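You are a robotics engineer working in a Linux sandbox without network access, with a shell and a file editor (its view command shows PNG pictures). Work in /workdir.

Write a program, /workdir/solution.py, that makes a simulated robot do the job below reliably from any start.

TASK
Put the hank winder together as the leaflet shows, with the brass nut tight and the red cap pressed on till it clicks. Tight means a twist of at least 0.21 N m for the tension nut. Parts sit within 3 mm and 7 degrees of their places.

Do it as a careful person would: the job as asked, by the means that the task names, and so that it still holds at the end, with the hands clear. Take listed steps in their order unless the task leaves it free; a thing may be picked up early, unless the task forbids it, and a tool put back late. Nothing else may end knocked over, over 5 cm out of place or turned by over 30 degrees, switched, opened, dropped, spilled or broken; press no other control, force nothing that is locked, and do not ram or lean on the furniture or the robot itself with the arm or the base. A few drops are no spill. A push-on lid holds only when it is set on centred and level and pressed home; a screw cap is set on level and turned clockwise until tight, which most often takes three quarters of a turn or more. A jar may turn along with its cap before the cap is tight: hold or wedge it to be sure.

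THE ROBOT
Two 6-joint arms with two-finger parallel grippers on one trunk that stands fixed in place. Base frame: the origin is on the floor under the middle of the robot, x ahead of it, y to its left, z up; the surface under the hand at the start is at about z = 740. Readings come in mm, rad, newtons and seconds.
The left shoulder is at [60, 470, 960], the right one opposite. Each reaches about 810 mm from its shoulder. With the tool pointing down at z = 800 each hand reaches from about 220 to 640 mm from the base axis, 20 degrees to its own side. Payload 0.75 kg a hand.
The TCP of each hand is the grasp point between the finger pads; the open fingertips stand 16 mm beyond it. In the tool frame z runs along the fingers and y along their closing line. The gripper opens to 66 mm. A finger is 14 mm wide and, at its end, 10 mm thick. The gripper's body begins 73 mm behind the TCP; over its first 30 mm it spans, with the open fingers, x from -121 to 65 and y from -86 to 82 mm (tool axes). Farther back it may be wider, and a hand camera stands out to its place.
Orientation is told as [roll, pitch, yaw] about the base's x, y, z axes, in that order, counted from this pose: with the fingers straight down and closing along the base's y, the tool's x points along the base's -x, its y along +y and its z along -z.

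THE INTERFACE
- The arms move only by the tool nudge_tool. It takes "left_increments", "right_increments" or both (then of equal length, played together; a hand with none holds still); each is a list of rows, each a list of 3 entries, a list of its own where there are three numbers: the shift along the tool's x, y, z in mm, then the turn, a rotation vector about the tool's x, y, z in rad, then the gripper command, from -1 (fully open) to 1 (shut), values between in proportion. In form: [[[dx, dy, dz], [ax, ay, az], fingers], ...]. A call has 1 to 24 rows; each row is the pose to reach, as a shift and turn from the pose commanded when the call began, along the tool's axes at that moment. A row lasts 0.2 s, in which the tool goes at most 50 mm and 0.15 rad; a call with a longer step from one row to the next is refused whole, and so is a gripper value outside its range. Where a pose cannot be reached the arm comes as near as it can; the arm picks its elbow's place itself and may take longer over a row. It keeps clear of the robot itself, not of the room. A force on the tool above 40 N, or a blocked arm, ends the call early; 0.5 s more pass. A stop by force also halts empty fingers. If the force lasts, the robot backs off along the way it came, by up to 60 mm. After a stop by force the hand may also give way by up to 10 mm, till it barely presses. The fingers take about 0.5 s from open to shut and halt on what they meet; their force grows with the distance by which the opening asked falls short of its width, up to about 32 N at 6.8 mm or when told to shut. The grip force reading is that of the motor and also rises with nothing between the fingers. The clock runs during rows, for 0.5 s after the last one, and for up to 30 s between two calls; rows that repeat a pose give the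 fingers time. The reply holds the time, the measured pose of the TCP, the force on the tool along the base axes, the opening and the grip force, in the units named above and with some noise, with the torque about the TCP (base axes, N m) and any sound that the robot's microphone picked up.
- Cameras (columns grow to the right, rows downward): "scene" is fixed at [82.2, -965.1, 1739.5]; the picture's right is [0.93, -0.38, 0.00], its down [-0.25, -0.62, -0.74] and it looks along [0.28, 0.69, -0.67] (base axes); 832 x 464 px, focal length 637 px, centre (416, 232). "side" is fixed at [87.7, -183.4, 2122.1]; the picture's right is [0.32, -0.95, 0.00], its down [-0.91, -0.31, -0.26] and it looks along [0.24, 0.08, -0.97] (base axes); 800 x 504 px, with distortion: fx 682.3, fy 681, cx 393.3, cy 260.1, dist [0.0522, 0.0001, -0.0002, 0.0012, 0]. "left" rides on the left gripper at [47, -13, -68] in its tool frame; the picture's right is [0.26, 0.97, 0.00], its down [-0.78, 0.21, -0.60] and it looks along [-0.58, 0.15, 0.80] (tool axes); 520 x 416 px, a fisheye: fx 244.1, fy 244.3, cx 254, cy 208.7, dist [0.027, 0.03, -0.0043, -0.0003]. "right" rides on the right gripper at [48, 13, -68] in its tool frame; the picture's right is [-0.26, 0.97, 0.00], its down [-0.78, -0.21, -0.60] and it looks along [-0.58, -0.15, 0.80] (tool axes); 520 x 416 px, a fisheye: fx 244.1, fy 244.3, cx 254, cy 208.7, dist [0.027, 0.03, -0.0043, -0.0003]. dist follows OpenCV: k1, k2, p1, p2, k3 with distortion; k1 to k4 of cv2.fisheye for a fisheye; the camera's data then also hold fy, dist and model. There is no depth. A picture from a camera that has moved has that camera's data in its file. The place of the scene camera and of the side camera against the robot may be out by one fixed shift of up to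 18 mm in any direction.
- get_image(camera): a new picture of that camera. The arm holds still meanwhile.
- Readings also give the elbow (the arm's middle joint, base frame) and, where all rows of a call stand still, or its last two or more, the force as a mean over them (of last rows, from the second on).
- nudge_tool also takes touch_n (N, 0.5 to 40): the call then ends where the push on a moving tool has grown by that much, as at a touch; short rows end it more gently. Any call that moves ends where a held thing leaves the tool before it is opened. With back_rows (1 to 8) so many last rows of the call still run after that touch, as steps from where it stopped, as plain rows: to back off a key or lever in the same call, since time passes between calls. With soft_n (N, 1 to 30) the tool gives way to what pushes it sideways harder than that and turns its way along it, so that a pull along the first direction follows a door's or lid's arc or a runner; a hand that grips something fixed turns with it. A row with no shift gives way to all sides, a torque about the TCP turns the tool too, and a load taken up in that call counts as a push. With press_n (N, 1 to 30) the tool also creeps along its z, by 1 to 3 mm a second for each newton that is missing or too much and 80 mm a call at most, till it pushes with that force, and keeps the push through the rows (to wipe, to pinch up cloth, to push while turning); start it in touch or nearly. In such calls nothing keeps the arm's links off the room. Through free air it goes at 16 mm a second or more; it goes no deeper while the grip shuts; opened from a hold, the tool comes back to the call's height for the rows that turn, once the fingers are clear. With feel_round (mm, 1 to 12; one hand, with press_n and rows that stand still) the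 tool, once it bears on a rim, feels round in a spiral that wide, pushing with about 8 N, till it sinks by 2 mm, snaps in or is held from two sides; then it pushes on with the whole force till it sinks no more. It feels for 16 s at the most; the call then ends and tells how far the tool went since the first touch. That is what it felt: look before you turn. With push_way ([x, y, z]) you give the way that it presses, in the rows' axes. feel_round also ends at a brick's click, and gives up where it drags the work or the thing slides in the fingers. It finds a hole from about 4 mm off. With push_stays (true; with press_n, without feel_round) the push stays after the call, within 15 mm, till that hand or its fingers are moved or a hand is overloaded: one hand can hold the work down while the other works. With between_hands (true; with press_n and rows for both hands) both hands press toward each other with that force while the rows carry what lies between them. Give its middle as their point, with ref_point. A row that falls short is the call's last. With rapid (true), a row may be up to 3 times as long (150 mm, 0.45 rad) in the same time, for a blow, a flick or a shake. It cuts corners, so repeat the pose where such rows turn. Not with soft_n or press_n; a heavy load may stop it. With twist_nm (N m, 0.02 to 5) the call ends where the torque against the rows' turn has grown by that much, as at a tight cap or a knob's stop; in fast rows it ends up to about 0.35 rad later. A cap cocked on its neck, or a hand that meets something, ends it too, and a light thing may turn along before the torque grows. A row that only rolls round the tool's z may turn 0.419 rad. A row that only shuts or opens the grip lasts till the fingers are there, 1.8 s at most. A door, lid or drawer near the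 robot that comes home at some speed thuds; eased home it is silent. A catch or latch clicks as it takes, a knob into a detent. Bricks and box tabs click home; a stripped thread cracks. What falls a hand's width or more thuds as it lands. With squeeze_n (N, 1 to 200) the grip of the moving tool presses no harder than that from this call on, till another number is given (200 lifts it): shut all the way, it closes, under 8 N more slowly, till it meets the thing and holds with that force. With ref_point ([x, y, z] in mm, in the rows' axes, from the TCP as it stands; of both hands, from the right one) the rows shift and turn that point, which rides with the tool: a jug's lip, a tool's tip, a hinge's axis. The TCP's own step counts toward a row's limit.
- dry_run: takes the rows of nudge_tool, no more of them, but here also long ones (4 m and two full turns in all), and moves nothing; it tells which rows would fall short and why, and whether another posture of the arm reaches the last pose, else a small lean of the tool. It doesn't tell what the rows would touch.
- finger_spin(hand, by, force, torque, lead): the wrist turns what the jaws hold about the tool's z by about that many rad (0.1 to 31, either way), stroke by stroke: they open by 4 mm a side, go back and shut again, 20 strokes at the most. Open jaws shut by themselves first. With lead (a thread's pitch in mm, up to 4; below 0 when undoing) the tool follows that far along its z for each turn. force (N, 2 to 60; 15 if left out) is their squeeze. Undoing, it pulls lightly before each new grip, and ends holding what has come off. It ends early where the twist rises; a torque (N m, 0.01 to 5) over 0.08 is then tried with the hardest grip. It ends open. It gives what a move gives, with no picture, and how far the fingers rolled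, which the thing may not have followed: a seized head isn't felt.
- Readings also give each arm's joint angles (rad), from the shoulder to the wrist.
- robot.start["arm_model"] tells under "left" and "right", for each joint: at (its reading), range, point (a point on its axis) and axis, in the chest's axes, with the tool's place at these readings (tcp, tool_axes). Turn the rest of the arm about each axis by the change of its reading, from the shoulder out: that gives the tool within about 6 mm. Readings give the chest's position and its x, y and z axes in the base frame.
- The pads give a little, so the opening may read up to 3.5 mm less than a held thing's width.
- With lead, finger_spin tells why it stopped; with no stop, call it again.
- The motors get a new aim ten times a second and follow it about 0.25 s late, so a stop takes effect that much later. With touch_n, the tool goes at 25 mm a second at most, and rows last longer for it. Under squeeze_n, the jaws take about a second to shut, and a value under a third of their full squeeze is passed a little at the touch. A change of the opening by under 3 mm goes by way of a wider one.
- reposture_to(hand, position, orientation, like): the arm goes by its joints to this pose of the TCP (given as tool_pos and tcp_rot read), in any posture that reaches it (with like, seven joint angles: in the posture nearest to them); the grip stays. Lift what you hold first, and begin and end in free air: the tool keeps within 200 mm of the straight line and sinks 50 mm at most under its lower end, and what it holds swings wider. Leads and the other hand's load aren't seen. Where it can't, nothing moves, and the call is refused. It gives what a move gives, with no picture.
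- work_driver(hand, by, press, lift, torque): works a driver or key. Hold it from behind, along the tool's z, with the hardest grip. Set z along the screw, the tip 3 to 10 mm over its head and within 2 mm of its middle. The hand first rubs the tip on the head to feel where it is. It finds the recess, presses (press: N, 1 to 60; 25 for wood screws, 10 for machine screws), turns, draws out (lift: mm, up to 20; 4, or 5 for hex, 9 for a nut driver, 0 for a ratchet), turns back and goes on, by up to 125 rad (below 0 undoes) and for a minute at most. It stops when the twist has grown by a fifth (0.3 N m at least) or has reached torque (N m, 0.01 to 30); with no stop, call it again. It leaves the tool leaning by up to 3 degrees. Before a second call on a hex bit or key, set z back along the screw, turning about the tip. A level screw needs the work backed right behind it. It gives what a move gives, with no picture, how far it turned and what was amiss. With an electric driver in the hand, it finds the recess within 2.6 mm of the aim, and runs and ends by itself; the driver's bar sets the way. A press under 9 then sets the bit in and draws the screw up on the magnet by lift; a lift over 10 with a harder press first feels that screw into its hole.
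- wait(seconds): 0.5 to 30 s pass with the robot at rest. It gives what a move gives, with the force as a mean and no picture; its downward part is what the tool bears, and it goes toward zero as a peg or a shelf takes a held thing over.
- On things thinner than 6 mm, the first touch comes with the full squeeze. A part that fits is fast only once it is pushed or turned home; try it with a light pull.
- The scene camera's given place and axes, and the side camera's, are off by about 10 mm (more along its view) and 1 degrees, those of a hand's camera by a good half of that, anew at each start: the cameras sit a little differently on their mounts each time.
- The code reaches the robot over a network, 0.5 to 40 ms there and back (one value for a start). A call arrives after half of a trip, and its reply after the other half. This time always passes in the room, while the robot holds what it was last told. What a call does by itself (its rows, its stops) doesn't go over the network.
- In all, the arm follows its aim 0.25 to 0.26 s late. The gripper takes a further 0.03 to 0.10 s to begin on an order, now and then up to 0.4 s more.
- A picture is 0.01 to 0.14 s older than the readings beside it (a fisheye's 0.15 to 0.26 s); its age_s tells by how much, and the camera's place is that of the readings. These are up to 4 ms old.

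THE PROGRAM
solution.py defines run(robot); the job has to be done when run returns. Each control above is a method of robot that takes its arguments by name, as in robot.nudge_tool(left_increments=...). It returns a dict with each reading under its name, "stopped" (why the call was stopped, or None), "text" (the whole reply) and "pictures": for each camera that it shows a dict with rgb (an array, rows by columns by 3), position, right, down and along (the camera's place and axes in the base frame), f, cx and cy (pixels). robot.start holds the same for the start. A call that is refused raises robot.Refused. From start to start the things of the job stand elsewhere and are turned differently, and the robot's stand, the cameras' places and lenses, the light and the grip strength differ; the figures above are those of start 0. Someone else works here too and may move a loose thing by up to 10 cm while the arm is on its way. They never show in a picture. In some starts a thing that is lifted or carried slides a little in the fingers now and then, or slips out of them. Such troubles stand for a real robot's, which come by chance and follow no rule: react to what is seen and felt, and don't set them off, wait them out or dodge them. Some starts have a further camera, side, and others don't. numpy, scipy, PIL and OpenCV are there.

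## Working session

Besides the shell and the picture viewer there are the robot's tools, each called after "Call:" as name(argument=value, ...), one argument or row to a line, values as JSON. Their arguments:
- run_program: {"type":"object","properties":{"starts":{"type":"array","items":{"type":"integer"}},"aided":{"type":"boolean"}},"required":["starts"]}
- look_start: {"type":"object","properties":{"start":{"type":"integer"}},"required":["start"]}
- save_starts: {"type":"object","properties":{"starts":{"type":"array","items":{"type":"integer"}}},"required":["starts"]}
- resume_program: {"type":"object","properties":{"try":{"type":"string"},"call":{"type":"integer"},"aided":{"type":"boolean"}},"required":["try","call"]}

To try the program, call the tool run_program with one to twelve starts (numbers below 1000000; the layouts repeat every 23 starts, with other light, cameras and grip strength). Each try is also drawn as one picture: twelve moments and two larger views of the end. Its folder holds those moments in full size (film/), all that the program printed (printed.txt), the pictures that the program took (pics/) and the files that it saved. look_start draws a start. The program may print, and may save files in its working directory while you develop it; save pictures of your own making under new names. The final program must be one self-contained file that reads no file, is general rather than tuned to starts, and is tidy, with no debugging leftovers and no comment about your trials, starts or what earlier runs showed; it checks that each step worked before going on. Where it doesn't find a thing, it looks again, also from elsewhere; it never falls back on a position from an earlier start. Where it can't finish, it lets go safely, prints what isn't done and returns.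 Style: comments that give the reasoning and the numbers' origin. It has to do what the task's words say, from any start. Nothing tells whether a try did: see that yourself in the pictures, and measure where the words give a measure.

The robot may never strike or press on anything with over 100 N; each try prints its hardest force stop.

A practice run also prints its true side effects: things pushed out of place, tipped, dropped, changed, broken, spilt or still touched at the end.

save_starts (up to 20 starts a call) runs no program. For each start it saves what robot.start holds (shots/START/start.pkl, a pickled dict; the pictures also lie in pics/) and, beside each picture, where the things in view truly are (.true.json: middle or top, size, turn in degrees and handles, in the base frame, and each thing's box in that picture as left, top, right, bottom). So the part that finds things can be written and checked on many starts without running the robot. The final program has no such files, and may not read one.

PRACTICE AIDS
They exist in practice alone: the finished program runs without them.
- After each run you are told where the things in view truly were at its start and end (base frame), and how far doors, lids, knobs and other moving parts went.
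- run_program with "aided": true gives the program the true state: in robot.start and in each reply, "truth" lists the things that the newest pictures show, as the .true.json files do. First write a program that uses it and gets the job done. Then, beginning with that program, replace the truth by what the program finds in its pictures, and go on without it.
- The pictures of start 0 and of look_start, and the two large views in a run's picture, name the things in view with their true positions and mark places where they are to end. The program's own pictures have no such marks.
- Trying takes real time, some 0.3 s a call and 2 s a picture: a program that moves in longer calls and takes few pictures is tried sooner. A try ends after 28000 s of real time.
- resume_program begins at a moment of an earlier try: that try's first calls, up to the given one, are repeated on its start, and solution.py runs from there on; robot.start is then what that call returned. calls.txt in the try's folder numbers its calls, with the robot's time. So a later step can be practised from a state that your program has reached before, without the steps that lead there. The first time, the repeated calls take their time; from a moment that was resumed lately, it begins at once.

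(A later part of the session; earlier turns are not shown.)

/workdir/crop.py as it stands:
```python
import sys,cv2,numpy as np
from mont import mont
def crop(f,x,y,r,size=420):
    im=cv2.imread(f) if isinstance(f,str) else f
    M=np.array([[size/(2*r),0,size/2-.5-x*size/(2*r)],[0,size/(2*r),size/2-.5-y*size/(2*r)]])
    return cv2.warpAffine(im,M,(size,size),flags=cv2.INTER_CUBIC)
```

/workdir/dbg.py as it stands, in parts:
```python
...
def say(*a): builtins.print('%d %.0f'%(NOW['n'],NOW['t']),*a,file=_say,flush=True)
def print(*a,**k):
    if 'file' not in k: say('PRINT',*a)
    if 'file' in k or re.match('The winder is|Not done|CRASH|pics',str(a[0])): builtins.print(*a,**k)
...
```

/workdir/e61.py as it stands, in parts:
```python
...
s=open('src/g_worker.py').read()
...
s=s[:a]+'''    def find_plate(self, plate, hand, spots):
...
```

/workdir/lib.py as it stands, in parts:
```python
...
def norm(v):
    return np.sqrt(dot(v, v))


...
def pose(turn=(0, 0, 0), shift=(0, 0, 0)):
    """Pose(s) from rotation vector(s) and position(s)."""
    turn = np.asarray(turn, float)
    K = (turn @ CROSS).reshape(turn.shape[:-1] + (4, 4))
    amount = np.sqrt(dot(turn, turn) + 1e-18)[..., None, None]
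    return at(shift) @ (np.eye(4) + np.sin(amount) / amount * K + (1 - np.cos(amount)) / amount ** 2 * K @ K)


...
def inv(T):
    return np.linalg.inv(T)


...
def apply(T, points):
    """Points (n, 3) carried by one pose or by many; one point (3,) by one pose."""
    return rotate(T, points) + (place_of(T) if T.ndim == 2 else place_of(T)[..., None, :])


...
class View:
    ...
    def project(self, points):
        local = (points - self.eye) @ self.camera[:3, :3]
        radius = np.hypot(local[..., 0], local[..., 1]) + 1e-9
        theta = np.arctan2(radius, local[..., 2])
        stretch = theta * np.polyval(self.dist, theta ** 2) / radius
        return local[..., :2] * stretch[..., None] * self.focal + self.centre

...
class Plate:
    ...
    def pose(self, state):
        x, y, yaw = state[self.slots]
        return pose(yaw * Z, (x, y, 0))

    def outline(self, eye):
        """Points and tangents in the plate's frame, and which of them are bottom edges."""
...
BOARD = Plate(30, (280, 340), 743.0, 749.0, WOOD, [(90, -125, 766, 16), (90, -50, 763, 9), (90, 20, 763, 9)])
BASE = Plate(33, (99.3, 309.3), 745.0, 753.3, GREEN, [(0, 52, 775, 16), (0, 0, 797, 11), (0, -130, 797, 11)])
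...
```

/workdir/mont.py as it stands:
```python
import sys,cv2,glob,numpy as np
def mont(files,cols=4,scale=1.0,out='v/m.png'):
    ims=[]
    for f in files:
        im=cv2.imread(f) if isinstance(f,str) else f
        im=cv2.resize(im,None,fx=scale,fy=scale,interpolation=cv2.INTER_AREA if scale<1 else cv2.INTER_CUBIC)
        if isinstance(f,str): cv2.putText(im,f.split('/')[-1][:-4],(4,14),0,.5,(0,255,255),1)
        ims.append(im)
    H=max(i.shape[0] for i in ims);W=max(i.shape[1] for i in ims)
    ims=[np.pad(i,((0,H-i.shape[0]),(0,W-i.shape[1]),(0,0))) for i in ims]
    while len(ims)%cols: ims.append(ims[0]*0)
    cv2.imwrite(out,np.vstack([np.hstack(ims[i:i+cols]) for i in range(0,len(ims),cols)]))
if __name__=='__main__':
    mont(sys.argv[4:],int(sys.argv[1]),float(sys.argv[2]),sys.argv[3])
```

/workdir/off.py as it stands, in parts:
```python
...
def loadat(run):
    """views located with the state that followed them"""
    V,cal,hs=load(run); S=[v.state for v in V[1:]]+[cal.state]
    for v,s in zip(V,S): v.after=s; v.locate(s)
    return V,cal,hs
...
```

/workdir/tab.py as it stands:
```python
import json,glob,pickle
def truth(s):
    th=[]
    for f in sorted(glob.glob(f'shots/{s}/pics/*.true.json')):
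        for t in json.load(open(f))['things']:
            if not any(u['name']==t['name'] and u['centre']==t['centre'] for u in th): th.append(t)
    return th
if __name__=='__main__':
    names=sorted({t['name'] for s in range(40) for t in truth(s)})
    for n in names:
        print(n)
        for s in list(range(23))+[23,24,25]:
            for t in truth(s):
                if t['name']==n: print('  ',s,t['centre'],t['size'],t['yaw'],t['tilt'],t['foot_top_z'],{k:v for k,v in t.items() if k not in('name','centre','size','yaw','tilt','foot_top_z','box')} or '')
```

```bash
cd /workdir && awk '$1>=492 && $1<=522' runs/042_start5034/trace.txt | cut -c1-250; echo; awk '$1>=623 && $1<=662' runs/042_start5034/trace.txt | cut -c1-200; cat > t70.py <<'E'
from off import *
V,cal,hs=loadat(sys.argv[1]); fs=[]
for n in map(int,sys.argv[2:]):
    v=V[n]; im=v.raw[...,::-1].copy(); im=(255*(im/255.)**.7).astype(np.uint8)
    for p in(BOARD,BASE):
        T=p.pose(v.after); P=p.outline(apply(inv(T),v.eye))[0]
        for u in v.project(apply(T,P))[::2]: cv2.circle(im,(int(u[0]),int(u[1])),1,(255,0,255),-1)
    fs.append(f'v/p{n}.png'); cv2.imwrite(fs[-1],im)
import os; os.system('python mont.py 3 1 v/m.png '+' '.join(fs))
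E
python t70.py 042_start5034 57 58 59 61 75 76
```

```text
492 887.0 r 7  [549.8 -34.5 804.5] F [-12.3 -15.2   3.4] w 25.8 q [ 0.83  0.99  0.94 -0.49  0.8  -2.19] 
493 888.9 r 7  [551.9 -32.3 797.1] F [-6.3 -7.1  4.7] w 25.8 q [ 0.83  1.01  0.93 -0.51  0.77 -2.17] 
494 889.8 r 2  [551.7 -33.  793.9] F [-12.7 -14.2   4.7] w 25.8 q [ 0.83  1.01  0.93 -0.51  0.77 -2.17] 
495 890.7 r 2  [552.  -33.3 793.8] F [-1.4 -2.1  5. ] w 25.8 q [ 0.83  1.01  0.93 -0.52  0.77 -2.16] 
496 891.6 r 2  [551.4 -33.9 789.7] F [-3.7 -4.4  3.5] w 25.8 q [ 0.83  1.02  0.93 -0.52  0.77 -2.17] 
497 892.6 r 2  [550.7 -34.8 785. ] F [-15.3 -17.5   4.4] w 25.8 q [ 0.83  1.03  0.93 -0.52  0.77 -2.16] 
498 893.7 r 3 {'squeeze_n': 200} [550.3 -34.2 785. ] F [-17.5 -21.    5.5] w 10.9 q [ 0.83  1.03  0.93 -0.51  0.77 -2.16] 
499 895.8 r 8  [545.7 -38.5 787.5] F [ 14.5  16.2 -20.2] w 10.9 q [ 0.83  1.02  0.93 -0.48  0.81 -2.18] 
500 897.0 r 24  [543.7 -41.5 787. ] F [7.4 8.  0.1] w 10.9 q [ 0.83  1.02  0.93 -0.48  0.83 -2.18] stopped in row 4 (right hand): the force on the tool passed its limit at 40 N (the readings are from after the stop); the commanded pose is now the mea
501 898.7 r 6  [541.1 -42.5 797.4] F [  6.8   8.1 -18.2] w 10.8 q [ 0.83  1.    0.92 -0.46  0.87 -2.21] 
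502 900.2 r 24  [536.  -47.9 799.3] F [-8.9 -8.6 -0.6] w 10.8 q [ 0.83  1.    0.9  -0.43  0.94 -2.23] stopped in row 5 (right hand): the force on the tool passed its limit at 40 N (the readings are from after the stop); the commanded pose is now the 
503 901.9 r 6  [534.  -49.6 800.8] F [ 21.3  24.3 -21.5] w 10.8 q [ 0.83  0.99  0.9  -0.42  0.96 -2.23] 
504 902.9 r 24  [532.7 -51.4 801. ] F [1.2 0.3 0.1] w 10.8 q [ 0.83  0.99  0.9  -0.42  0.97 -2.23] stopped in row 3 (right hand): the force on the tool passed its limit at 40 N (the readings are from after the stop); the commanded pose is now the mea
505 904.6 r 6  [532.8 -49.6 821.9] F [ -0.3  -0.8 -14.1] w 10.8 q [ 0.83  0.96  0.89 -0.4   1.   -2.25] 
506 906.8 r 24  [528.4 -54.2 837.7] F [5.8 7.  1.1] w 10.8 q [ 0.83  0.96  0.83 -0.38  1.11 -2.29] stopped in row 7 (right hand): the force on the tool passed its limit at 40 N (the readings are from after the stop); the commanded pose is now the mea
507 908.5 r 6  [527.8 -54.9 846.7] F [ 17.5  18.1 -17. ] w 10.8 q [ 0.83  0.96  0.8  -0.36  1.16 -2.31] 
508 909.7 r 24  [525.3 -57.9 846.5] F [3.1 3.4 0.8] w 10.8 q [ 0.83  0.96  0.8  -0.36  1.18 -2.31] stopped in row 4 (right hand): the force on the tool passed its limit at 40 N (the readings are from after the stop); the commanded pose is now the mea
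509 910.8 r 24  [526.1 -57.7 844.1] F [-1.  -0.6  0. ] w 10.8 q [ 0.83  0.95  0.81 -0.36  1.16 -2.3 ] stopped in row 3 (right hand): the force on the tool passed its limit at 40 N (the readings are from after the stop); the commanded pose is now the 
510 912.0 r 24  [523.6 -59.1 843.7] F [3.4 4.7 0. ] w 10.8 q [ 0.83  0.95  0.81 -0.36  1.18 -2.31] stopped in row 4 (right hand): the force on the tool passed its limit at 40 N (the readings are from after the stop); the commanded pose is now the mea
511 913.7 r 6  [524.2 -57.8 864.1] F [ 16.9  18.  -11.9] w 10.8 q [ 0.83  0.94  0.77 -0.34  1.23 -2.33] 
512 915.5 r 24  [521.1 -61.2 863.8] F [8.7 9.8 2. ] w 10.8 q [ 0.83  0.94  0.77 -0.35  1.25 -2.33] stopped in row 7 (right hand): the force on the tool passed its limit at 40 N (the readings are from after the stop); the commanded pose is now the mea
513 920.8 r 24  [434.6 -50.7 881.8] F [17.7 24.9 -4. ] w 10.8 q [ 0.98  0.86  0.85 -0.4   1.47 -1.7 ] 
514 926.1 r 24  [340.7 -46.8 875.6] F [3.2 5.6 5.9] w 10.8 q [ 1.16  0.93  0.82 -0.47  1.78 -0.94] 
515 928.2 r 8  [341.6 -48.  811.1] F [2.3 5.4 4.8] w 10.8 q [ 1.16  1.    0.89 -0.46  1.64 -0.88] 
516 929.3 r 0 {'seconds': 0.5} [341.6 -48.2 810.7] F [1.5 5.4 5.6] w 10.8 q [ 1.16  1.    0.9  -0.46  1.64 -0.88] 
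518 931.0 r 5  [339.8 -44.4 801. ] F [-10.9 -26.8   5.8] w 10.8 q [ 1.16  1.03  0.88 -0.46  1.63 -0.86] 
519 931.9 r 2  [339.7 -44.6 800.9] F [ -7.5 -15.5   5.4] w 10.8 q [ 1.16  1.03  0.87 -0.46  1.64 -0.86] 
520 932.9 r 2  [340.2 -44.8 800.6] F [-10.4 -25.   10.1] w 10.8 q [ 1.16  1.03  0.87 -0.46  1.64 -0.87] 
521 934.8 r 7  [340.7 -44.5 832.5] F [  0.   -2.7 -10. ] w 10.8 q [ 1.16  0.99  0.84 -0.46  1.7  -0.9 ] 
522 939.9 r 21  [ 344.8 -168.7  799.4] F [-1.8 -0.4  5.5] w 10.8 q [ 1.04  0.68  1.58 -0.52  1.28 -0.79] 

623 1096.9 l 2  [400.  158.4 774.1] F [-2.7  1.6  3.3] w 40.2 q [ 0.74  0.64  1.62 -0.01  0.87 -0.66] 
624 1098.0 l 3 {'squeeze_n': 200} [399.1 159.  773.6] F [-9.5  8.6  3.8] w 24.6 q [ 0.74  0.64  1.62 -0.01  0.88 -0.66] 
625 1100.2 l 8  [398.3 160.  801.7] F [-2.   1.1 -9.6] w 24.7 q [ 0.74  0.59  1.61 -0.01  0.95 -0.66] 
626 1101.7 l 5  [418.  159.3 801. ] F [-14.4  10.9   1.8] w 24.5 q [ 0.72  0.63  1.52 -0.01  0.99 -0.68] 
627 1106.8 l 23  [346.3  10.6 793.7] F [1.2 0.2 4.3] w 24.5 q [ 1.03  0.87  1.1  -0.05  1.19 -0.58] 
628 1107.9 r 0 {'seconds': 0.5} [ 275.4 -468.  1031.9] F [ 5.6 -0.2 -0.7] w 66.1 q [-0.02 -0.47  2.12  0.04  1.5  -0.03] 
630 1109.8 l 5  [345.6  10.9 789.4] F [-11.8  20.6   3.5] w 24.5 q [ 1.03  0.89  1.07 -0.05  1.22 -0.59] 
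631 1110.7 l 2  [345.7  10.9 789.4] F [0.  2.9 6.7] w 24.5 q [ 1.03  0.89  1.07 -0.05  1.22 -0.58] 
632 1111.7 l 2  [346.1  10.1 789.1] F [-11.3  19.8  10.8] w 24.5 q [ 1.03  0.89  1.07 -0.05  1.22 -0.58] 
633 1112.6 l 2  [346.7   9.4 789.4] F [-4.2  8.  12.7] w 24.5 q [ 1.03  0.89  1.06 -0.05  1.22 -0.58] 
634 1114.5 l 7  [345.6  10.  815.7] F [-0.1  0.2 -8.7] w 24.5 q [ 1.03  0.85  1.05 -0.05  1.27 -0.58] 
635 1116.1 l 4  [346.7   9.6 797.7] F [ 1.6 -2.6  4.6] w 24.5 q [ 1.03  0.88  1.06 -0.05  1.24 -0.58] 
636 1117.2 r 0 {'seconds': 0.5} [ 275.2 -468.  1032.2] F [3.9 1.3 0.9] w 66.1 q [-0.02 -0.47  2.12  0.04  1.5  -0.03] 
638 1119.1 l 5  [345.6  12.1 789.3] F [ 2.  -4.9  8.4] w 24.5 q [ 1.03  0.88  1.09 -0.05  1.21 -0.58] 
639 1120.0 l 2  [345.7  12.  789.2] F [  8.9 -15.4  12.1] w 24.5 q [ 1.03  0.88  1.09 -0.04  1.2  -0.59] 
640 1120.9 l 2  [345.7  11.9 789.2] F [-3.8  8.9  9.8] w 24.5 q [ 1.03  0.88  1.09 -0.04  1.2  -0.59] 
641 1121.8 l 2  [345.9  11.8 789.2] F [ 1.7 -0.4 14.1] w 24.5 q [ 1.03  0.88  1.09 -0.05  1.2  -0.58] 
642 1123.8 l 7  [343.1  14.1 813.5] F [-0.6  1.4 -8.9] w 24.5 q [ 1.03  0.84  1.08 -0.04  1.26 -0.58] 
643 1129.5 l 24  [444.6 -49.6 799.1] F [ 3.5 -4.8  4.6] w 24.5 q [ 0.93  1.    0.86  0.03  0.9  -0.19] 
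644 1130.5 r 0 {'seconds': 0.5} [ 275.  -468.  1032.7] F [ 2.9  0.2 -0.5] w 66.1 q [-0.02 -0.47  2.12  0.04  1.5  -0.03] 
646 1132.4 l 5  [441.2 -50.6 786.6] F [ 4.5 -5.4  4. ] w 24.5 q [ 0.93  1.01  0.88  0.03  0.86 -0.2 ] 
647 1133.3 l 2  [441.  -50.  785.2] F [-11.9  14.2   4.7] w 24.5 q [ 0.93  1.01  0.89  0.04  0.86 -0.21] 
648 1134.3 l 2  [442.5 -50.7 785.4] F [ 3.2 -5.   6.3] w 24.5 q [ 0.93  1.02  0.89  0.04  0.85 -0.21] 
649 1135.2 l 2  [443.  -51.1 785.4] F [ 2.7 -4.6  6. ] w 24.5 q [ 0.93  1.02  0.89  0.04  0.84 -0.21] 
650 1136.1 l 2  [443.6 -51.3 785.2] F [-11.2  14.3   7. ] w 24.5 q [ 0.93  1.02  0.89  0.04  0.84 -0.21] 
651 1138.0 l 7  [444.4 -50.  813.6] F [  9.8 -13.5  -7.1] w 24.5 q [ 0.92  0.97  0.87  0.04  0.91 -0.2 ] 
652 1143.4 l 24  [402.9 159.7 802. ] F [ 2.  -3.   5.1] w 24.5 q [ 0.74  0.59  1.6  -0.    0.95 -0.66] 
653 1144.1 l 1  [398.4 159.1 800.7] F [ 2.7 -2.3  3.1] w 24.5 q [ 0.74  0.59  1.6  -0.01  0.95 -0.66] 
654 1145.1 r 0 {'seconds': 0.5} [ 274.8 -468.  1033. ] F [ 2.8 -0.6 -0.4] w 66.1 q [-0.02 -0.47  2.12  0.04  1.5  -0.03] 
656 1147.0 l 5  [399.1 159.3 789.2] F [-10.3   7.3   3.3] w 24.5 q [ 0.74  0.62  1.6  -0.01  0.93 -0.67] 
657 1147.9 l 2  [399.7 159.8 786.5] F [-11.5   9.    4.7] w 24.5 q [ 0.74  0.62  1.6  -0.01  0.93 -0.67] 
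658 1148.8 l 2  [400.7 159.2 785.1] F [-5.9  4.5  4.2] w 24.5 q [ 0.74  0.63  1.6  -0.01  0.92 -0.67] 
659 1149.7 l 2  [399.9 159.4 782.4] F [-8.2  6.   5.1] w 24.5 q [ 0.74  0.63  1.6  -0.    0.92 -0.67] 
660 1150.7 l 2  [400.  160.7 779.9] F [-7.4  8.   3.7] w 24.5 q [ 0.74  0.64  1.6  -0.01  0.92 -0.66] 
661 1151.8 l 3  [400.1 160.4 779.9] F [-7.1  6.9  4.5] w 40.5 q [ 0.74  0.64  1.6  -0.01  0.92 -0.66] 
662 1153.9 l 8  [400.9 161.2 821.5] F [-1.5  0.9 -8.7] w 40.5 q [ 0.74  0.56  1.58 -0.01  1.02 -0.66] 
```

View /workdir/v/m.png

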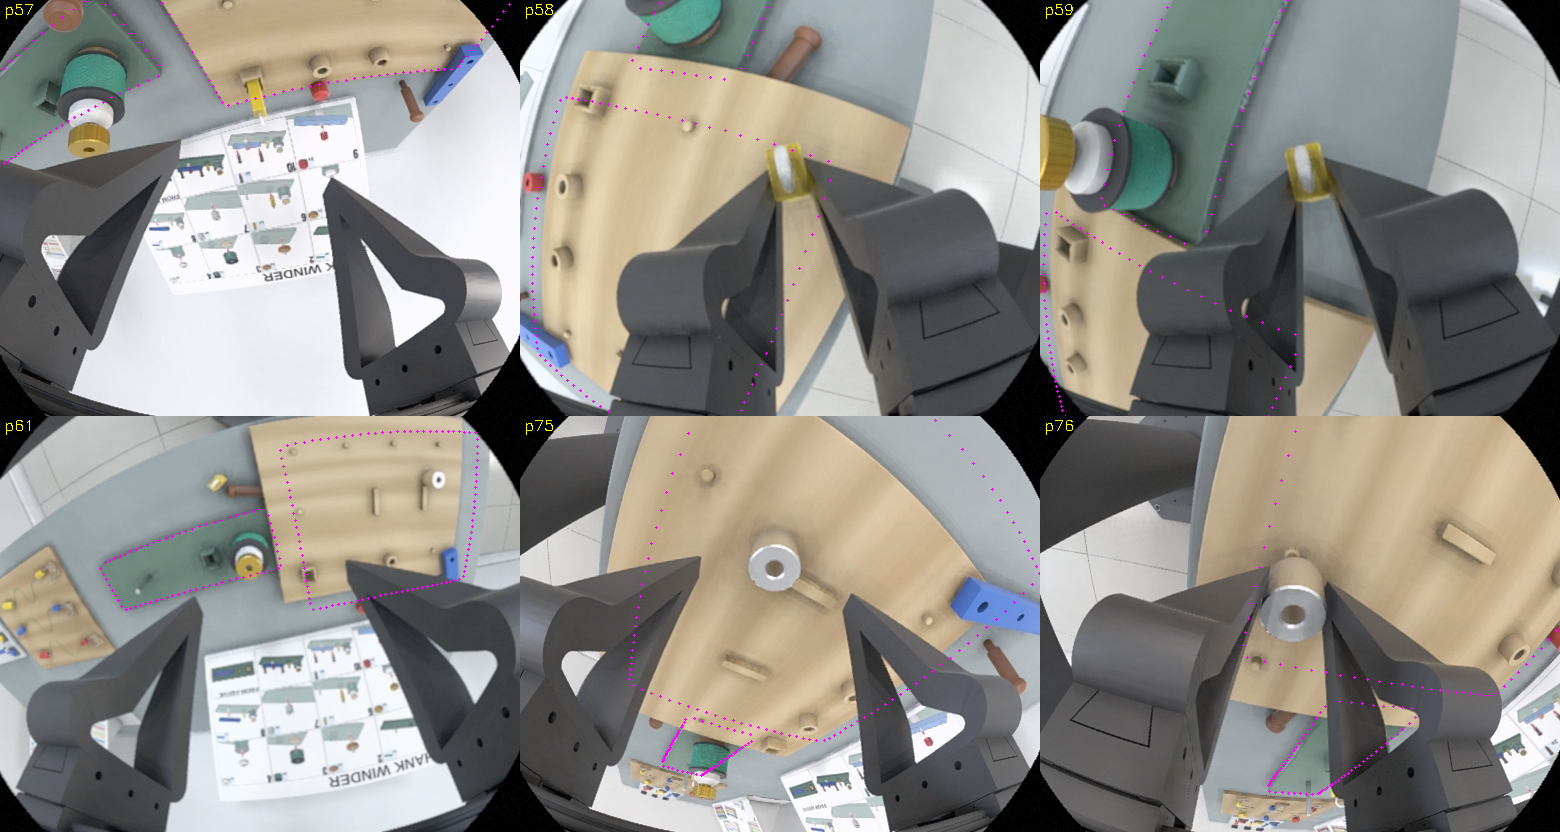

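```bash
cd /workdir && cat > t71.py <<'E'
import glob,re,sys,numpy as np
np.set_printoptions(precision=1,suppress=True,linewidth=170)
def vec(s): return np.array(s.split(),float)
R=[]
for d in sorted(glob.glob('runs/0[234]*_start*')):
    if d.split('/')[1][:3]<sys.argv[1]: continue
    try: say=open(d+'/say.txt').read().split('\n'); tr={int(l.split()[0]):l for l in open(d+'/trace.txt')}
    except Exception: continue
    seen=set()
    for l in say:
        m=re.match(r'(\d+) \d+ MOVE \d+ (line guide|peg) \[(.*?)\] tilt (\d+) (\w) lean (\S+) z (\d+) cost (\S+) (\w+)',l)
        if not m: continue
        p=vec(m[3])
        if int(m[4])>8 or not(771<p[2]<779 if m[2]!='peg' else 779<p[2]<786): continue
        n=next((k for k in range(int(m[1]),int(m[1])+25) if k in tr and "'squeeze_n': 200" in tr[k]),None)
        if n is None: continue
        g=lambda k:[vec(x) for x in re.findall(r'\[(.*?)\]',tr[k])[:3]]
        a,b=g(n),g(n+1); sh=np.array([60,470 if m[5]=='l' else -470]); u=a[0][:2]-sh; r=np.linalg.norm(u); u/=r; dd=b[0]-a[0]
        R.append((m[2],dd[2],f"{d[5:]} {m[2]} {m[5]} lean {m[6]} z {m[7]} r {r:.0f} elbow {a[2][2]:.2f} out {dd[:2]@u:.1f} side {u[0]*dd[1]-u[1]*dd[0]:.1f} up {dd[2]:.1f} Fz {b[1][2]}"))
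for k in('line guide','peg'):
    Q=sorted(r for r in R if r[0]==k); print(k,len(Q),np.percentile([r[1] for r in Q],[0,5,10,25,50,75,100]))
    for r in Q[:14 if k!='peg' else 6]+Q[-3:]: print('  ',r[2])
E
python t71.py 024; cat src/f_plan.py
```

```text
line guide 145 [ 2.5 24.4 25.3 26.9 28.9 30.4 35.1]
   042_start5034 line guide r lean 35 z 30 r 656 elbow 0.93 out -6.3 side -0.2 up 2.5 Fz -20.2
   032_start2013 line guide r lean 40 z 38 r 678 elbow 0.62 out -1.0 side 0.3 up 5.1 Fz 3.2
   032_start2021 line guide r lean 35 z 30 r 658 elbow 0.86 out -4.2 side 0.7 up 9.8 Fz -17.2
   032_start2017 line guide r lean -35 z 30 r 670 elbow 0.79 out -1.0 side 1.0 up 20.4 Fz -8.7
   032_start2007 line guide r lean -50 z 38 r 699 elbow 0.73 out -2.0 side -0.1 up 22.5 Fz -9.0
   032_start2014 line guide r lean 35 z 30 r 656 elbow 0.85 out -1.9 side 0.4 up 24.2 Fz -7.9
   027_start144 line guide r lean -50 z 38 r 700 elbow 0.69 out -1.7 side -0.4 up 24.3 Fz -10.3
   025_start87 line guide r lean 35 z 30 r 659 elbow 0.77 out -2.4 side 0.3 up 24.4 Fz -9.4
   042_start6004 line guide r lean -0 z 30 r 559 elbow 0.96 out -1.6 side -0.2 up 24.5 Fz -9.1
   031_start1016 line guide r lean 40 z 30 r 658 elbow 0.77 out -0.7 side -1.2 up 24.6 Fz -8.1
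   025_start72 line guide l lean 45 z 30 r 669 elbow 0.83 out -1.8 side 0.6 up 24.8 Fz -9.1
   025_start73 line guide r lean 35 z 38 r 659 elbow 0.82 out -1.5 side -0.8 up 24.8 Fz -9.4
   025_start70 line guide r lean 40 z 30 r 657 elbow 0.86 out -3.1 side -0.9 up 24.9 Fz -8.5
   027_start137 line guide r lean 20 z 30 r 627 elbow 0.66 out -1.0 side -1.0 up 24.9 Fz -9.6
   034_start3009 line guide r lean -0 z 30 r 558 elbow 0.94 out 0.2 side -0.9 up 34.4 Fz -9.1
   034_start3012 line guide r lean 20 z 30 r 630 elbow 0.78 out 2.9 side 0.4 up 34.4 Fz -4.0
   031_start1028 line guide r lean -0 z 30 r 557 elbow 0.98 out 1.6 side 0.1 up 35.1 Fz -7.5
peg 155 [23.2 25.9 26.5 28.  29.2 30.5 34.3]
   024_start61 peg r lean -20 z 23 r 640 elbow 0.87 out 0.2 side -1.1 up 23.2 Fz -8.5
   032_start2011 peg r lean -10 z 23 r 588 elbow 0.97 out -0.4 side -0.3 up 24.3 Fz -7.7
   034_start3003 peg r lean -5 z 23 r 579 elbow 0.96 out -2.5 side 1.7 up 24.3 Fz -7.6
   027_start144 peg r lean -10 z 23 r 602 elbow 0.95 out -1.2 side -0.1 up 24.7 Fz -8.2
   042_start6000 peg r lean -30 z 23 r 674 elbow 0.84 out -2.8 side 0.2 up 24.8 Fz -8.4
   026_start107 peg r lean -20 z 23 r 640 elbow 0.88 out -1.6 side 0.0 up 25.4 Fz -9.5
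   034_start3012 peg r lean -0 z 23 r 562 elbow 0.97 out 1.1 side -0.3 up 33.6 Fz -8.6
   027_start124 peg l lean -20 z 23 r 640 elbow 0.87 out 3.1 side 0.6 up 34.2 Fz -9.4
   027_start144 peg l lean -10 z 23 r 587 elbow 1.09 out 1.4 side -0.4 up 34.3 Fz -8.8
# ------------------------------------------------------------------------------------------------ planning a move

# Where to take hold: x and z on the part, its width there, azimuth of the closing line, cost. The lower the hold,
# the more of the pads is on the part; but the fingertips, 4.5 mm lower still, are to stay 2 mm clear of the board,
# or they jerk it as they shut. A bar is taken by an end or by its foot only to move it to a better spot.
HOLDS = {
    WASHER: [(0, 6.5, 42, 0, 0), (0, 8.5, 42, 0, 0.4), (0, 10.5, 42, 0, 1.2)],
    SPOOL: [(0, 20, 56, 0, 0), (0, 28, 56, 0, 0.2), (0, 35, 56, 0, 0.8)],
    CONE: [(0, 6.8, 36, 0, 0), (0, 8, 36, 0, 0.6), (0, 9.2, 36, 0, 2)],
    NUT: [(0, 11, 32, 0, 0), (0, 13, 32, 0, 0.2), (0, 16, 32, 0, 1)],
    GUIDE: [(0, z, width, azimuth, cost) for z, cost in ((30, 0), (38, 0.2), (46, 0.8), (20, 1), (10, 1.5))
            for width, azimuth in ((12, 0), (18, 90))],
    BUSH: [(0, 13, 26, 0, 0), (0, 18, 26, 0, 0.2), (0, 23, 26, 0, 0.8)],
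    ARM: [(0, 7, 28, 0, 0), (0, 11, 28, 0, 0.4)] + [(x, z, 28, 0, abs(x) / 50 + cost) for x in (-65, -35, 35, 65)
                                                    for z, cost in ((9, 0), (12, 1.5))],
    CAP: [(0, 7.5, 22, 0, 0), (0, 10, 22, 0, 0.3), (0, 13, 22, 0, 1)],
    PEG: [(0, 23, 16, 0, 0), (0, 30, 16, 0, 0.6), (0, 40, 16, 0, 1), (0, 50, 16, 0, 1.3)],
}
# If the winding arm stands on its narrow side, it is taken across its thickness, near the upper edge, to be laid flat.
ON_EDGE = at(ARM.middle) @ about(X, 90 * DEG) @ at(-ARM.half[1] * Z)
EDGE_HOLDS = [(x, 22, 16, 0, abs(x) / 50) for x in (0, -35, 35, -65, 65)]
TUMBLE = 130  # how far a part may bounce and roll if it is dropped from above the others; from 30 mm, a third of that


def way_out(T):
    """The direction nearest to upward that keeps the fingers in their planes."""
    closing = T[..., :3, 1]
    return unit(Z - closing * closing[..., 2:])


class Grasp:
    """A way to hold a part. lean: between the tool's axis and the part's, about the closing line."""

    def __init__(self, shape, hold, lean, on_edge=False):
        x, z, self.width, azimuth, cost = hold
        self.tool = at((x, 0, z)) @ about(Z, azimuth * DEG) @ about(Y, lean) @ POINTING_DOWN @ at(-BITE)
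        self.tool = ON_EDGE @ self.tool if on_edge else self.tool
        self.lean, self.fits = lean, x == 0 and abs(lean) < 56 * DEG and not on_edge
        self.opening = min(OPEN, (2 * shape.radius if shape.round else self.width) + 14)  # 7 mm clear on either side
        self.cost = cost + 1.8 * min(abs(lean), np.pi - abs(lean)) ** 2


class Space:
    """Tells how good tool poses are, among all things but the part to be moved."""

    def __init__(self, room, part):
        others = room.heights(without=part)
        self.tight, self.wide = others.widened(2), others.widened(8)
        self.body = room.heights().widened(4)
        pegs = [apply(peg.pose, PEG.solid) for peg in room.loose(besides=part) if peg.shape is PEG]
        self.pegs = Heights().plus(*pegs).widened(8)  # a standing one topples at the lightest touch
        # As a last resort a fingertip may come down on the table or the board; the soft arm gives way.
        self.last_resort = Heights(self.tight.z - 4 * (self.tight.z <= BOARD_TOP))

    def costs(self, hand, tools, opening, rise=60, picking=False, near=False):
        """Infinite where the gripper would touch, or where the pose or the one rise above it is out of reach.

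        near: a pose that takes little moving is preferred.
        """
        costs = np.full(len(tools), np.inf)
        index = np.nonzero(axis_of(tools)[:, 2] < -np.cos(63 * DEG))[0]
        for up in (0, rise):
            index = index[room_to_limits(hand.joints_for(at(up * Z) @ tools[index])) > 0]
        fingers, ground = gripper_fingers(opening), self.last_resort if picking else self.tight
        for back in (0, 25) if picking else (0,):
            index = index[ground.gap(at(back * way_out(tools[index])) @ tools[index], fingers) > 1]
        index = index[(self.body if picking else self.wide).gap(tools[index], BODY) > 2]
        q, raised = (hand.joints_for(at(up * Z) @ tools[index]) for up in (0, rise))
        under_tips = self.tight.gap(tools[index], fingers[fingers[:, 2] > 0])
        costs[index] = (0.8 * (self.wide.gap(tools[index], fingers[::3]) < 0) + (under_tips < 1) * (4.5 - under_tips)
                        + 0.5 * (self.wide.gap(tools[index], BODY[::5]) < 15)
                        + 1.5 * (self.pegs.gap(tools[index], fingers[::2]) < 0)
                        + 1.5 * abs(tools[index, 2, 1]) + 0.4 * (1 + axis_of(tools[index])[:, 2])
                        + 7 * np.maximum(STRETCHED - np.minimum(q, raised)[:, 2], 0)
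                        + 2 * np.maximum(0.55 - q[:, 4], 0)  # a nearly straight wrist is singular too
                        + 0.15 * q[:, 3] ** 2 + 0.03 * q[:, 5] ** 2 + 0.8 * near * np.minimum(norm(q - hand.q), 0.8))
        return costs


class Seat:
    """Where a part is to be let go, as poses that will all do, and how far above that it meets its spindle or hole."""

    def __init__(self, poses, depth=0.0):
        self.poses, self.pose, self.depth, self.final = poses, poses[0], depth, depth > 0


class Move:
    """A part picked with a hand at a tool pose and taken to a seat."""

    def __init__(self, cost=np.inf, hand=None, grasp=None, tool=None, seat=None):
        self.cost, self.hand, self.grasp, self.tool, self.seat = cost, hand, grasp, tool, seat


class Planner:
    """Chooses how to get a part to its seat: at once, or by way of a free spot."""

    RELAY = 2.0  # the cost of setting a part down on the way

    def __init__(self, room, hands, part, seat):
        self.room, self.hands, self.part, self.shape, self.seat = room, hands, part, part.shape, seat
        self.space = Space(room, part)
        leans = np.arange(-180, 180, 5) * DEG
        self.grasps = [[Grasp(self.shape, hold, lean) for lean in leans] for hold in HOLDS[self.shape]]
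        self.grasps += [[Grasp(ARM, hold, lean, True) for lean in leans] for hold in EDGE_HOLDS if self.shape is ARM]
        self.upright = [[grasp for grasp in row[::2] if grasp.fits] for row in self.grasps[:2]]
        self.known = {}

    def fitting_cost(self, hand, grasp):
        """Of putting the part in its seat with this grasp."""
        if grasp.fits and (hand, grasp) not in self.known:
            costs = self.space.costs(hand, self.seat.poses @ grasp.tool, grasp.opening, self.seat.depth + 25)
            reach = norm((place_of(self.seat.pose) - SHOULDER[hand.side])[:2])
            # A stretched arm is the less exact, and a leaning camera sees little of the base and of the part's tilt:
            # beyond about 25 degrees a relay is the better way.
            self.known[hand, grasp] = costs.min() + max(reach - 620, 0) / 40 + min(10 * grasp.lean ** 2, 5)
        return self.known.get((hand, grasp), np.inf)

    def picks(self, T, grasps, near=None, aside=0):
        """For each hand and grasp, the best way to pick the part up from pose T.

        aside: along the closing line, so that one finger comes down that much closer to the part.
        """
        shape = self.shape
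        if shape.round:  # so that one of the spins has the closing line level
            T = frame(Z + 1e-3 * X, axis_of(T), place_of(T))
        poses = np.concatenate([side @ spins(shape) for side in ([T, flipped(shape, T)] if shape.reversible else [T])])
        variants, length = [(poses, 0)], X if shape is ARM else Z
        lying = abs(rotate(T, length)[2]) < 0.7
        if lying and not shape.round:  # a bar rolls into line with the closing pads, so the tool may lean across it
            variants += [(poses @ at(shape.middle) @ about(length, skew * DEG) @ at(-shape.middle), 0.07 * abs(skew))
                         for skew in (5, -5, 10, -10, 14, -14)]
        if lying and shape is not ARM:  # a thin part on its side leaves little room under its axis
            variants += [(at(2.5 * Z) @ poses, cost + 0.6) for poses, cost in variants]
        extra = np.repeat([cost for _, cost in variants], len(poses))
        poses = np.concatenate([poses for poses, _ in variants])
        moves = []
        for hand in self.hands:
            for row in grasps:
                tools = poses @ np.array([grasp.tool for grasp in row])[:, None] @ at(aside * Y)
                costs = self.space.costs(hand, tools.reshape(-1, 4, 4), row[0].opening, picking=True, near=hand is near)
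                costs = costs.reshape(len(row), -1) + extra + 0.7 * (near not in (None, hand))
                for failed in self.part.failed:  # what has not worked gives way to something else
                    costs += (norm(place_of(tools - failed)) < 12) & (norm(norm((tools - failed)[..., :3, :3])) < 0.45)
                moves += [Move(cost.min() + grasp.cost, hand, grasp, tool[cost.argmin()])
                          for grasp, cost, tool in zip(row, costs, tools) if cost.min() < np.inf]
        return sorted(moves, key=lambda move: move.cost)

    def direct(self, picks):
        best = Move()
        for move in picks:
            cost = move.cost + self.fitting_cost(move.hand, move.grasp) if move.cost < best.cost else np.inf
            if cost < best.cost:
                best = Move(cost, move.hand, move.grasp, move.tool, self.seat)
        return best

    def free_spots(self, away_from, lying):
        """Flat, roomy spots on or beside the board, as well within both arms' reach as may be; each with a cost.

        A part on its side may roll, and so may a peg once it topples. If it drops off the board's edge it gathers
        speed enough to leave the table, so it is kept well away from both edges. The long winding arm tumbles
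        farthest if it is dropped, so it is kept well away from the table's edge too.
        """
        board, base = place_of(self.room.board), place_of(self.room.base)
        # The winding arm fits only into some gaps and only some ways round, so more spots are tried for it.
        reach, count, apart = (26, 24, 20) if self.shape is ARM else (self.shape.radius + 8, 4, 40)
        spots = grid(board[0] + np.arange(-165, 100, 8), np.arange(base[1], board[1] + 130, 8), [0])
        heights = self.space.tight
        spots[:, 2] = heights.under(spots)
        flat = heights.widened(reach).under(spots) - heights.widened(0.6 * reach, cv2.erode).under(spots) < 1
        spots = spots[flat & (spots[:, 2] < BOARD_TOP + 1) & (spots[:, 0] > self.room.near_edge + 55)]
        for place in away_from:
            spots = spots[norm(spots[:, :2] - place[:2]) > 120]
        on_board = (BOARD.half - abs(apply(inv(self.room.board), spots)[:, :2])).min(1)
        leeway = np.minimum(np.where(on_board > 0, on_board, np.inf), spots[:, 0] - self.room.near_edge - 50)
        leeway -= self.shape.height / 2
        risks = (lying or self.shape is PEG) * np.maximum(20 - leeway, 0) / 20 + np.where(lying & (leeway < 5), 4, 0)
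        risks += (self.shape is ARM) * np.maximum(self.room.near_edge + TUMBLE - spots[:, 0], 0) / 20
        right, left = (norm((spots - SHOULDER[side])[:, :2]) for side in ("right", "left"))
        costs = risks + np.maximum(right - 560, 0) / 40 + np.maximum(left - 560, 0) / 80
        for margin in (12, 25, 45):
            costs += np.minimum((heights.widened(reach + margin).under(spots) - spots[:, 2]) / 30, 0.5)
        chosen = []
        for k in np.argsort(costs):
            if len(chosen) < count and all(norm(spots[k] - spots[j]) > apart for j in chosen):
                chosen.append(k)
        return zip(spots[chosen], risks[chosen])

    def set_down(self, spot, axis, tilt):
        """The part's poses, all round, resting on spot with a tilt about one of its own axes."""
        T = about(axis, tilt) @ at(-self.shape.middle)
        return at(spot - Z * apply(T, self.shape.solid)[:, 2].min()) @ about(Z, np.arange(0, 360, 15) * DEG) @ T

    def onward_cost(self, T):
        """Of the move that follows once the part rests at T, if there is room for it.

        A further relay counts about 6, and 9 if the part could not even be stood upright from there.
        """
        heading = [] if self.shape.round else np.r_[T[:2, 0] ** 2, T[0, 0] * T[1, 0]]  # the same after half a turn
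        key = tuple(np.r_[place_of(T), axis_of(T), heading].round(2))
            self.known[key] = np.inf
            if self.space.wide.gap(T[None], self.shape.solid[::7]) > -1:
                picks = self.picks(T, self.upright[:1 if self.shape is ARM else 2])
                further = np.inf if self.shape is ARM else min([9] + [5.5 + 0.3 * move.cost for move in picks])
                self.known[key] = min(self.direct(picks).cost, further)

    def relay(self, picks, best, away_from):
        """Set the part down upright, or so nearly that it falls upright; failing that, on its side."""
        # A peg stands on its thin pin only if set down straight; the squat parts right themselves from 25 degrees.
        slack = () if self.shape in (PEG, GUIDE, ARM) else (8, -8, 16, -16, 24, -24)
        upright = [(tilt, 0.06 * abs(tilt)) for tilt in (0, *slack)]
        lying = [(tilt, 3 + 0.03 * (abs(tilt) - 90)) for tilt in (90, -90, 105, -105)]
        # On its narrow side the winding arm tips over at 30 degrees, atan(16 / 28). It is let go at 40, which is 50
        # from flat; that still leaves room for the lower finger.
        tipping = [(50, 0), (-50, 0)]
        places = [(spot, risk, upright) for spot, risk in self.free_spots(away_from, False)]
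        if self.shape is not ARM:
            places += [(spot, risk, lying) for spot, risk in self.free_spots(away_from, True)]
        for spot, risk, tilts in places:
            for move in picks:
                tool = move.grasp.tool
                axis, choices = (X, tipping) if abs(tool[2, 1]) > 0.7 else (tool[:3, 1], tilts)
                for tilt, penalty in choices:
                    cost = move.cost + self.RELAY + risk + penalty
                    if cost < best.cost and axis_of(about(axis, tilt * DEG) @ tool)[2] < -0.49:
                        poses = self.set_down(spot, axis, tilt * DEG)
                        rests = self.set_down(spot, axis, int(tilt / 90) * 90 * DEG)
                        costs = cost + self.space.costs(move.hand, poses @ tool, move.grasp.opening)
                        costs += [self.onward_cost(T) if c < best.cost else np.inf for T, c in zip(rests, costs)]
                        if costs.min() < best.cost:
                            seat = Seat(poses[costs < costs.min() + 0.6])
                            best = Move(costs.min(), move.hand, move.grasp, move.tool, seat)
        return best

    def pull(self):
        """The best way to drag the winding arm, about along its length, to where it can be picked up; or None."""
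        best, solid = Move(), apply(self.part.pose, ARM.solid)
        core = apply(self.part.pose, ARM.middle + 0.7 * (ARM.solid[::7] - ARM.middle) / (0.7, 1, 1))  # it may brush by
        azimuth, lean, roll = grid(np.arange(0, 360, 15), (0, 15, 25, 35, 45), (0, 180)).T * DEG
        # The lower edge of the 14 mm wide fingertips is set on the leading end, and the other end trails.
        tips = at(np.outer(7 * np.sin(lean), Z)) @ about(Z, azimuth) @ about(Y, lean) @ about(Z, roll) @ POINTING_DOWN
        for sign, turn in grid((1, -1), (0, 3, -3, 6, -6, 12, -12)):
            head, tail = apply(self.part.pose, ARM.middle + np.outer((60 * sign, -80 * sign), X))
            tools = at(np.r_[head[:2], solid[norm((solid - head)[:, :2]) < 10, 2].max()]) @ tips @ at(-TIPS)
            costs = np.array([self.space.costs(hand, tools, 0) for hand in self.hands])
            for length in range(0, 201, 20):
                shift = at(tail) @ about(Z, turn * DEG) @ at(length * unit((head - tail) * (1, 1, 0)) - tail)
                if self.space.tight.gap(shift[None], core)[0] < 0 or not self.room.on_table(apply(shift, core)).all():
                    break
                costs = np.maximum(costs, [self.space.costs(hand, shift @ tools, 0) for hand in self.hands])
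                if length > 0 and costs.min() < best.cost:
                    T, (hand, k) = shift @ self.part.pose, np.unravel_index(costs.argmin(), costs.shape)
                    cost = costs.min() + min([np.inf] + [move.cost for move in self.picks(T, self.grasps)])
                    if cost < best.cost:
                        best = Move(cost, self.hands[hand], None, tools[k], Seat(T[None]))
        return best if best.hand else None

    def plan(self, near=None, away_from=()):
        """The first move of the best way to the seat, or else to a spot away_from some places; or None."""
        for aside in (0, 4, -4):
            picks = self.picks(self.part.pose, self.grasps, near, aside)
            best = Move() if away_from else self.direct(picks)
            if picks and best.cost > self.RELAY + picks[0].cost:
                best = self.relay(picks, best, away_from)
            if best.hand:
                return best
        return None
```

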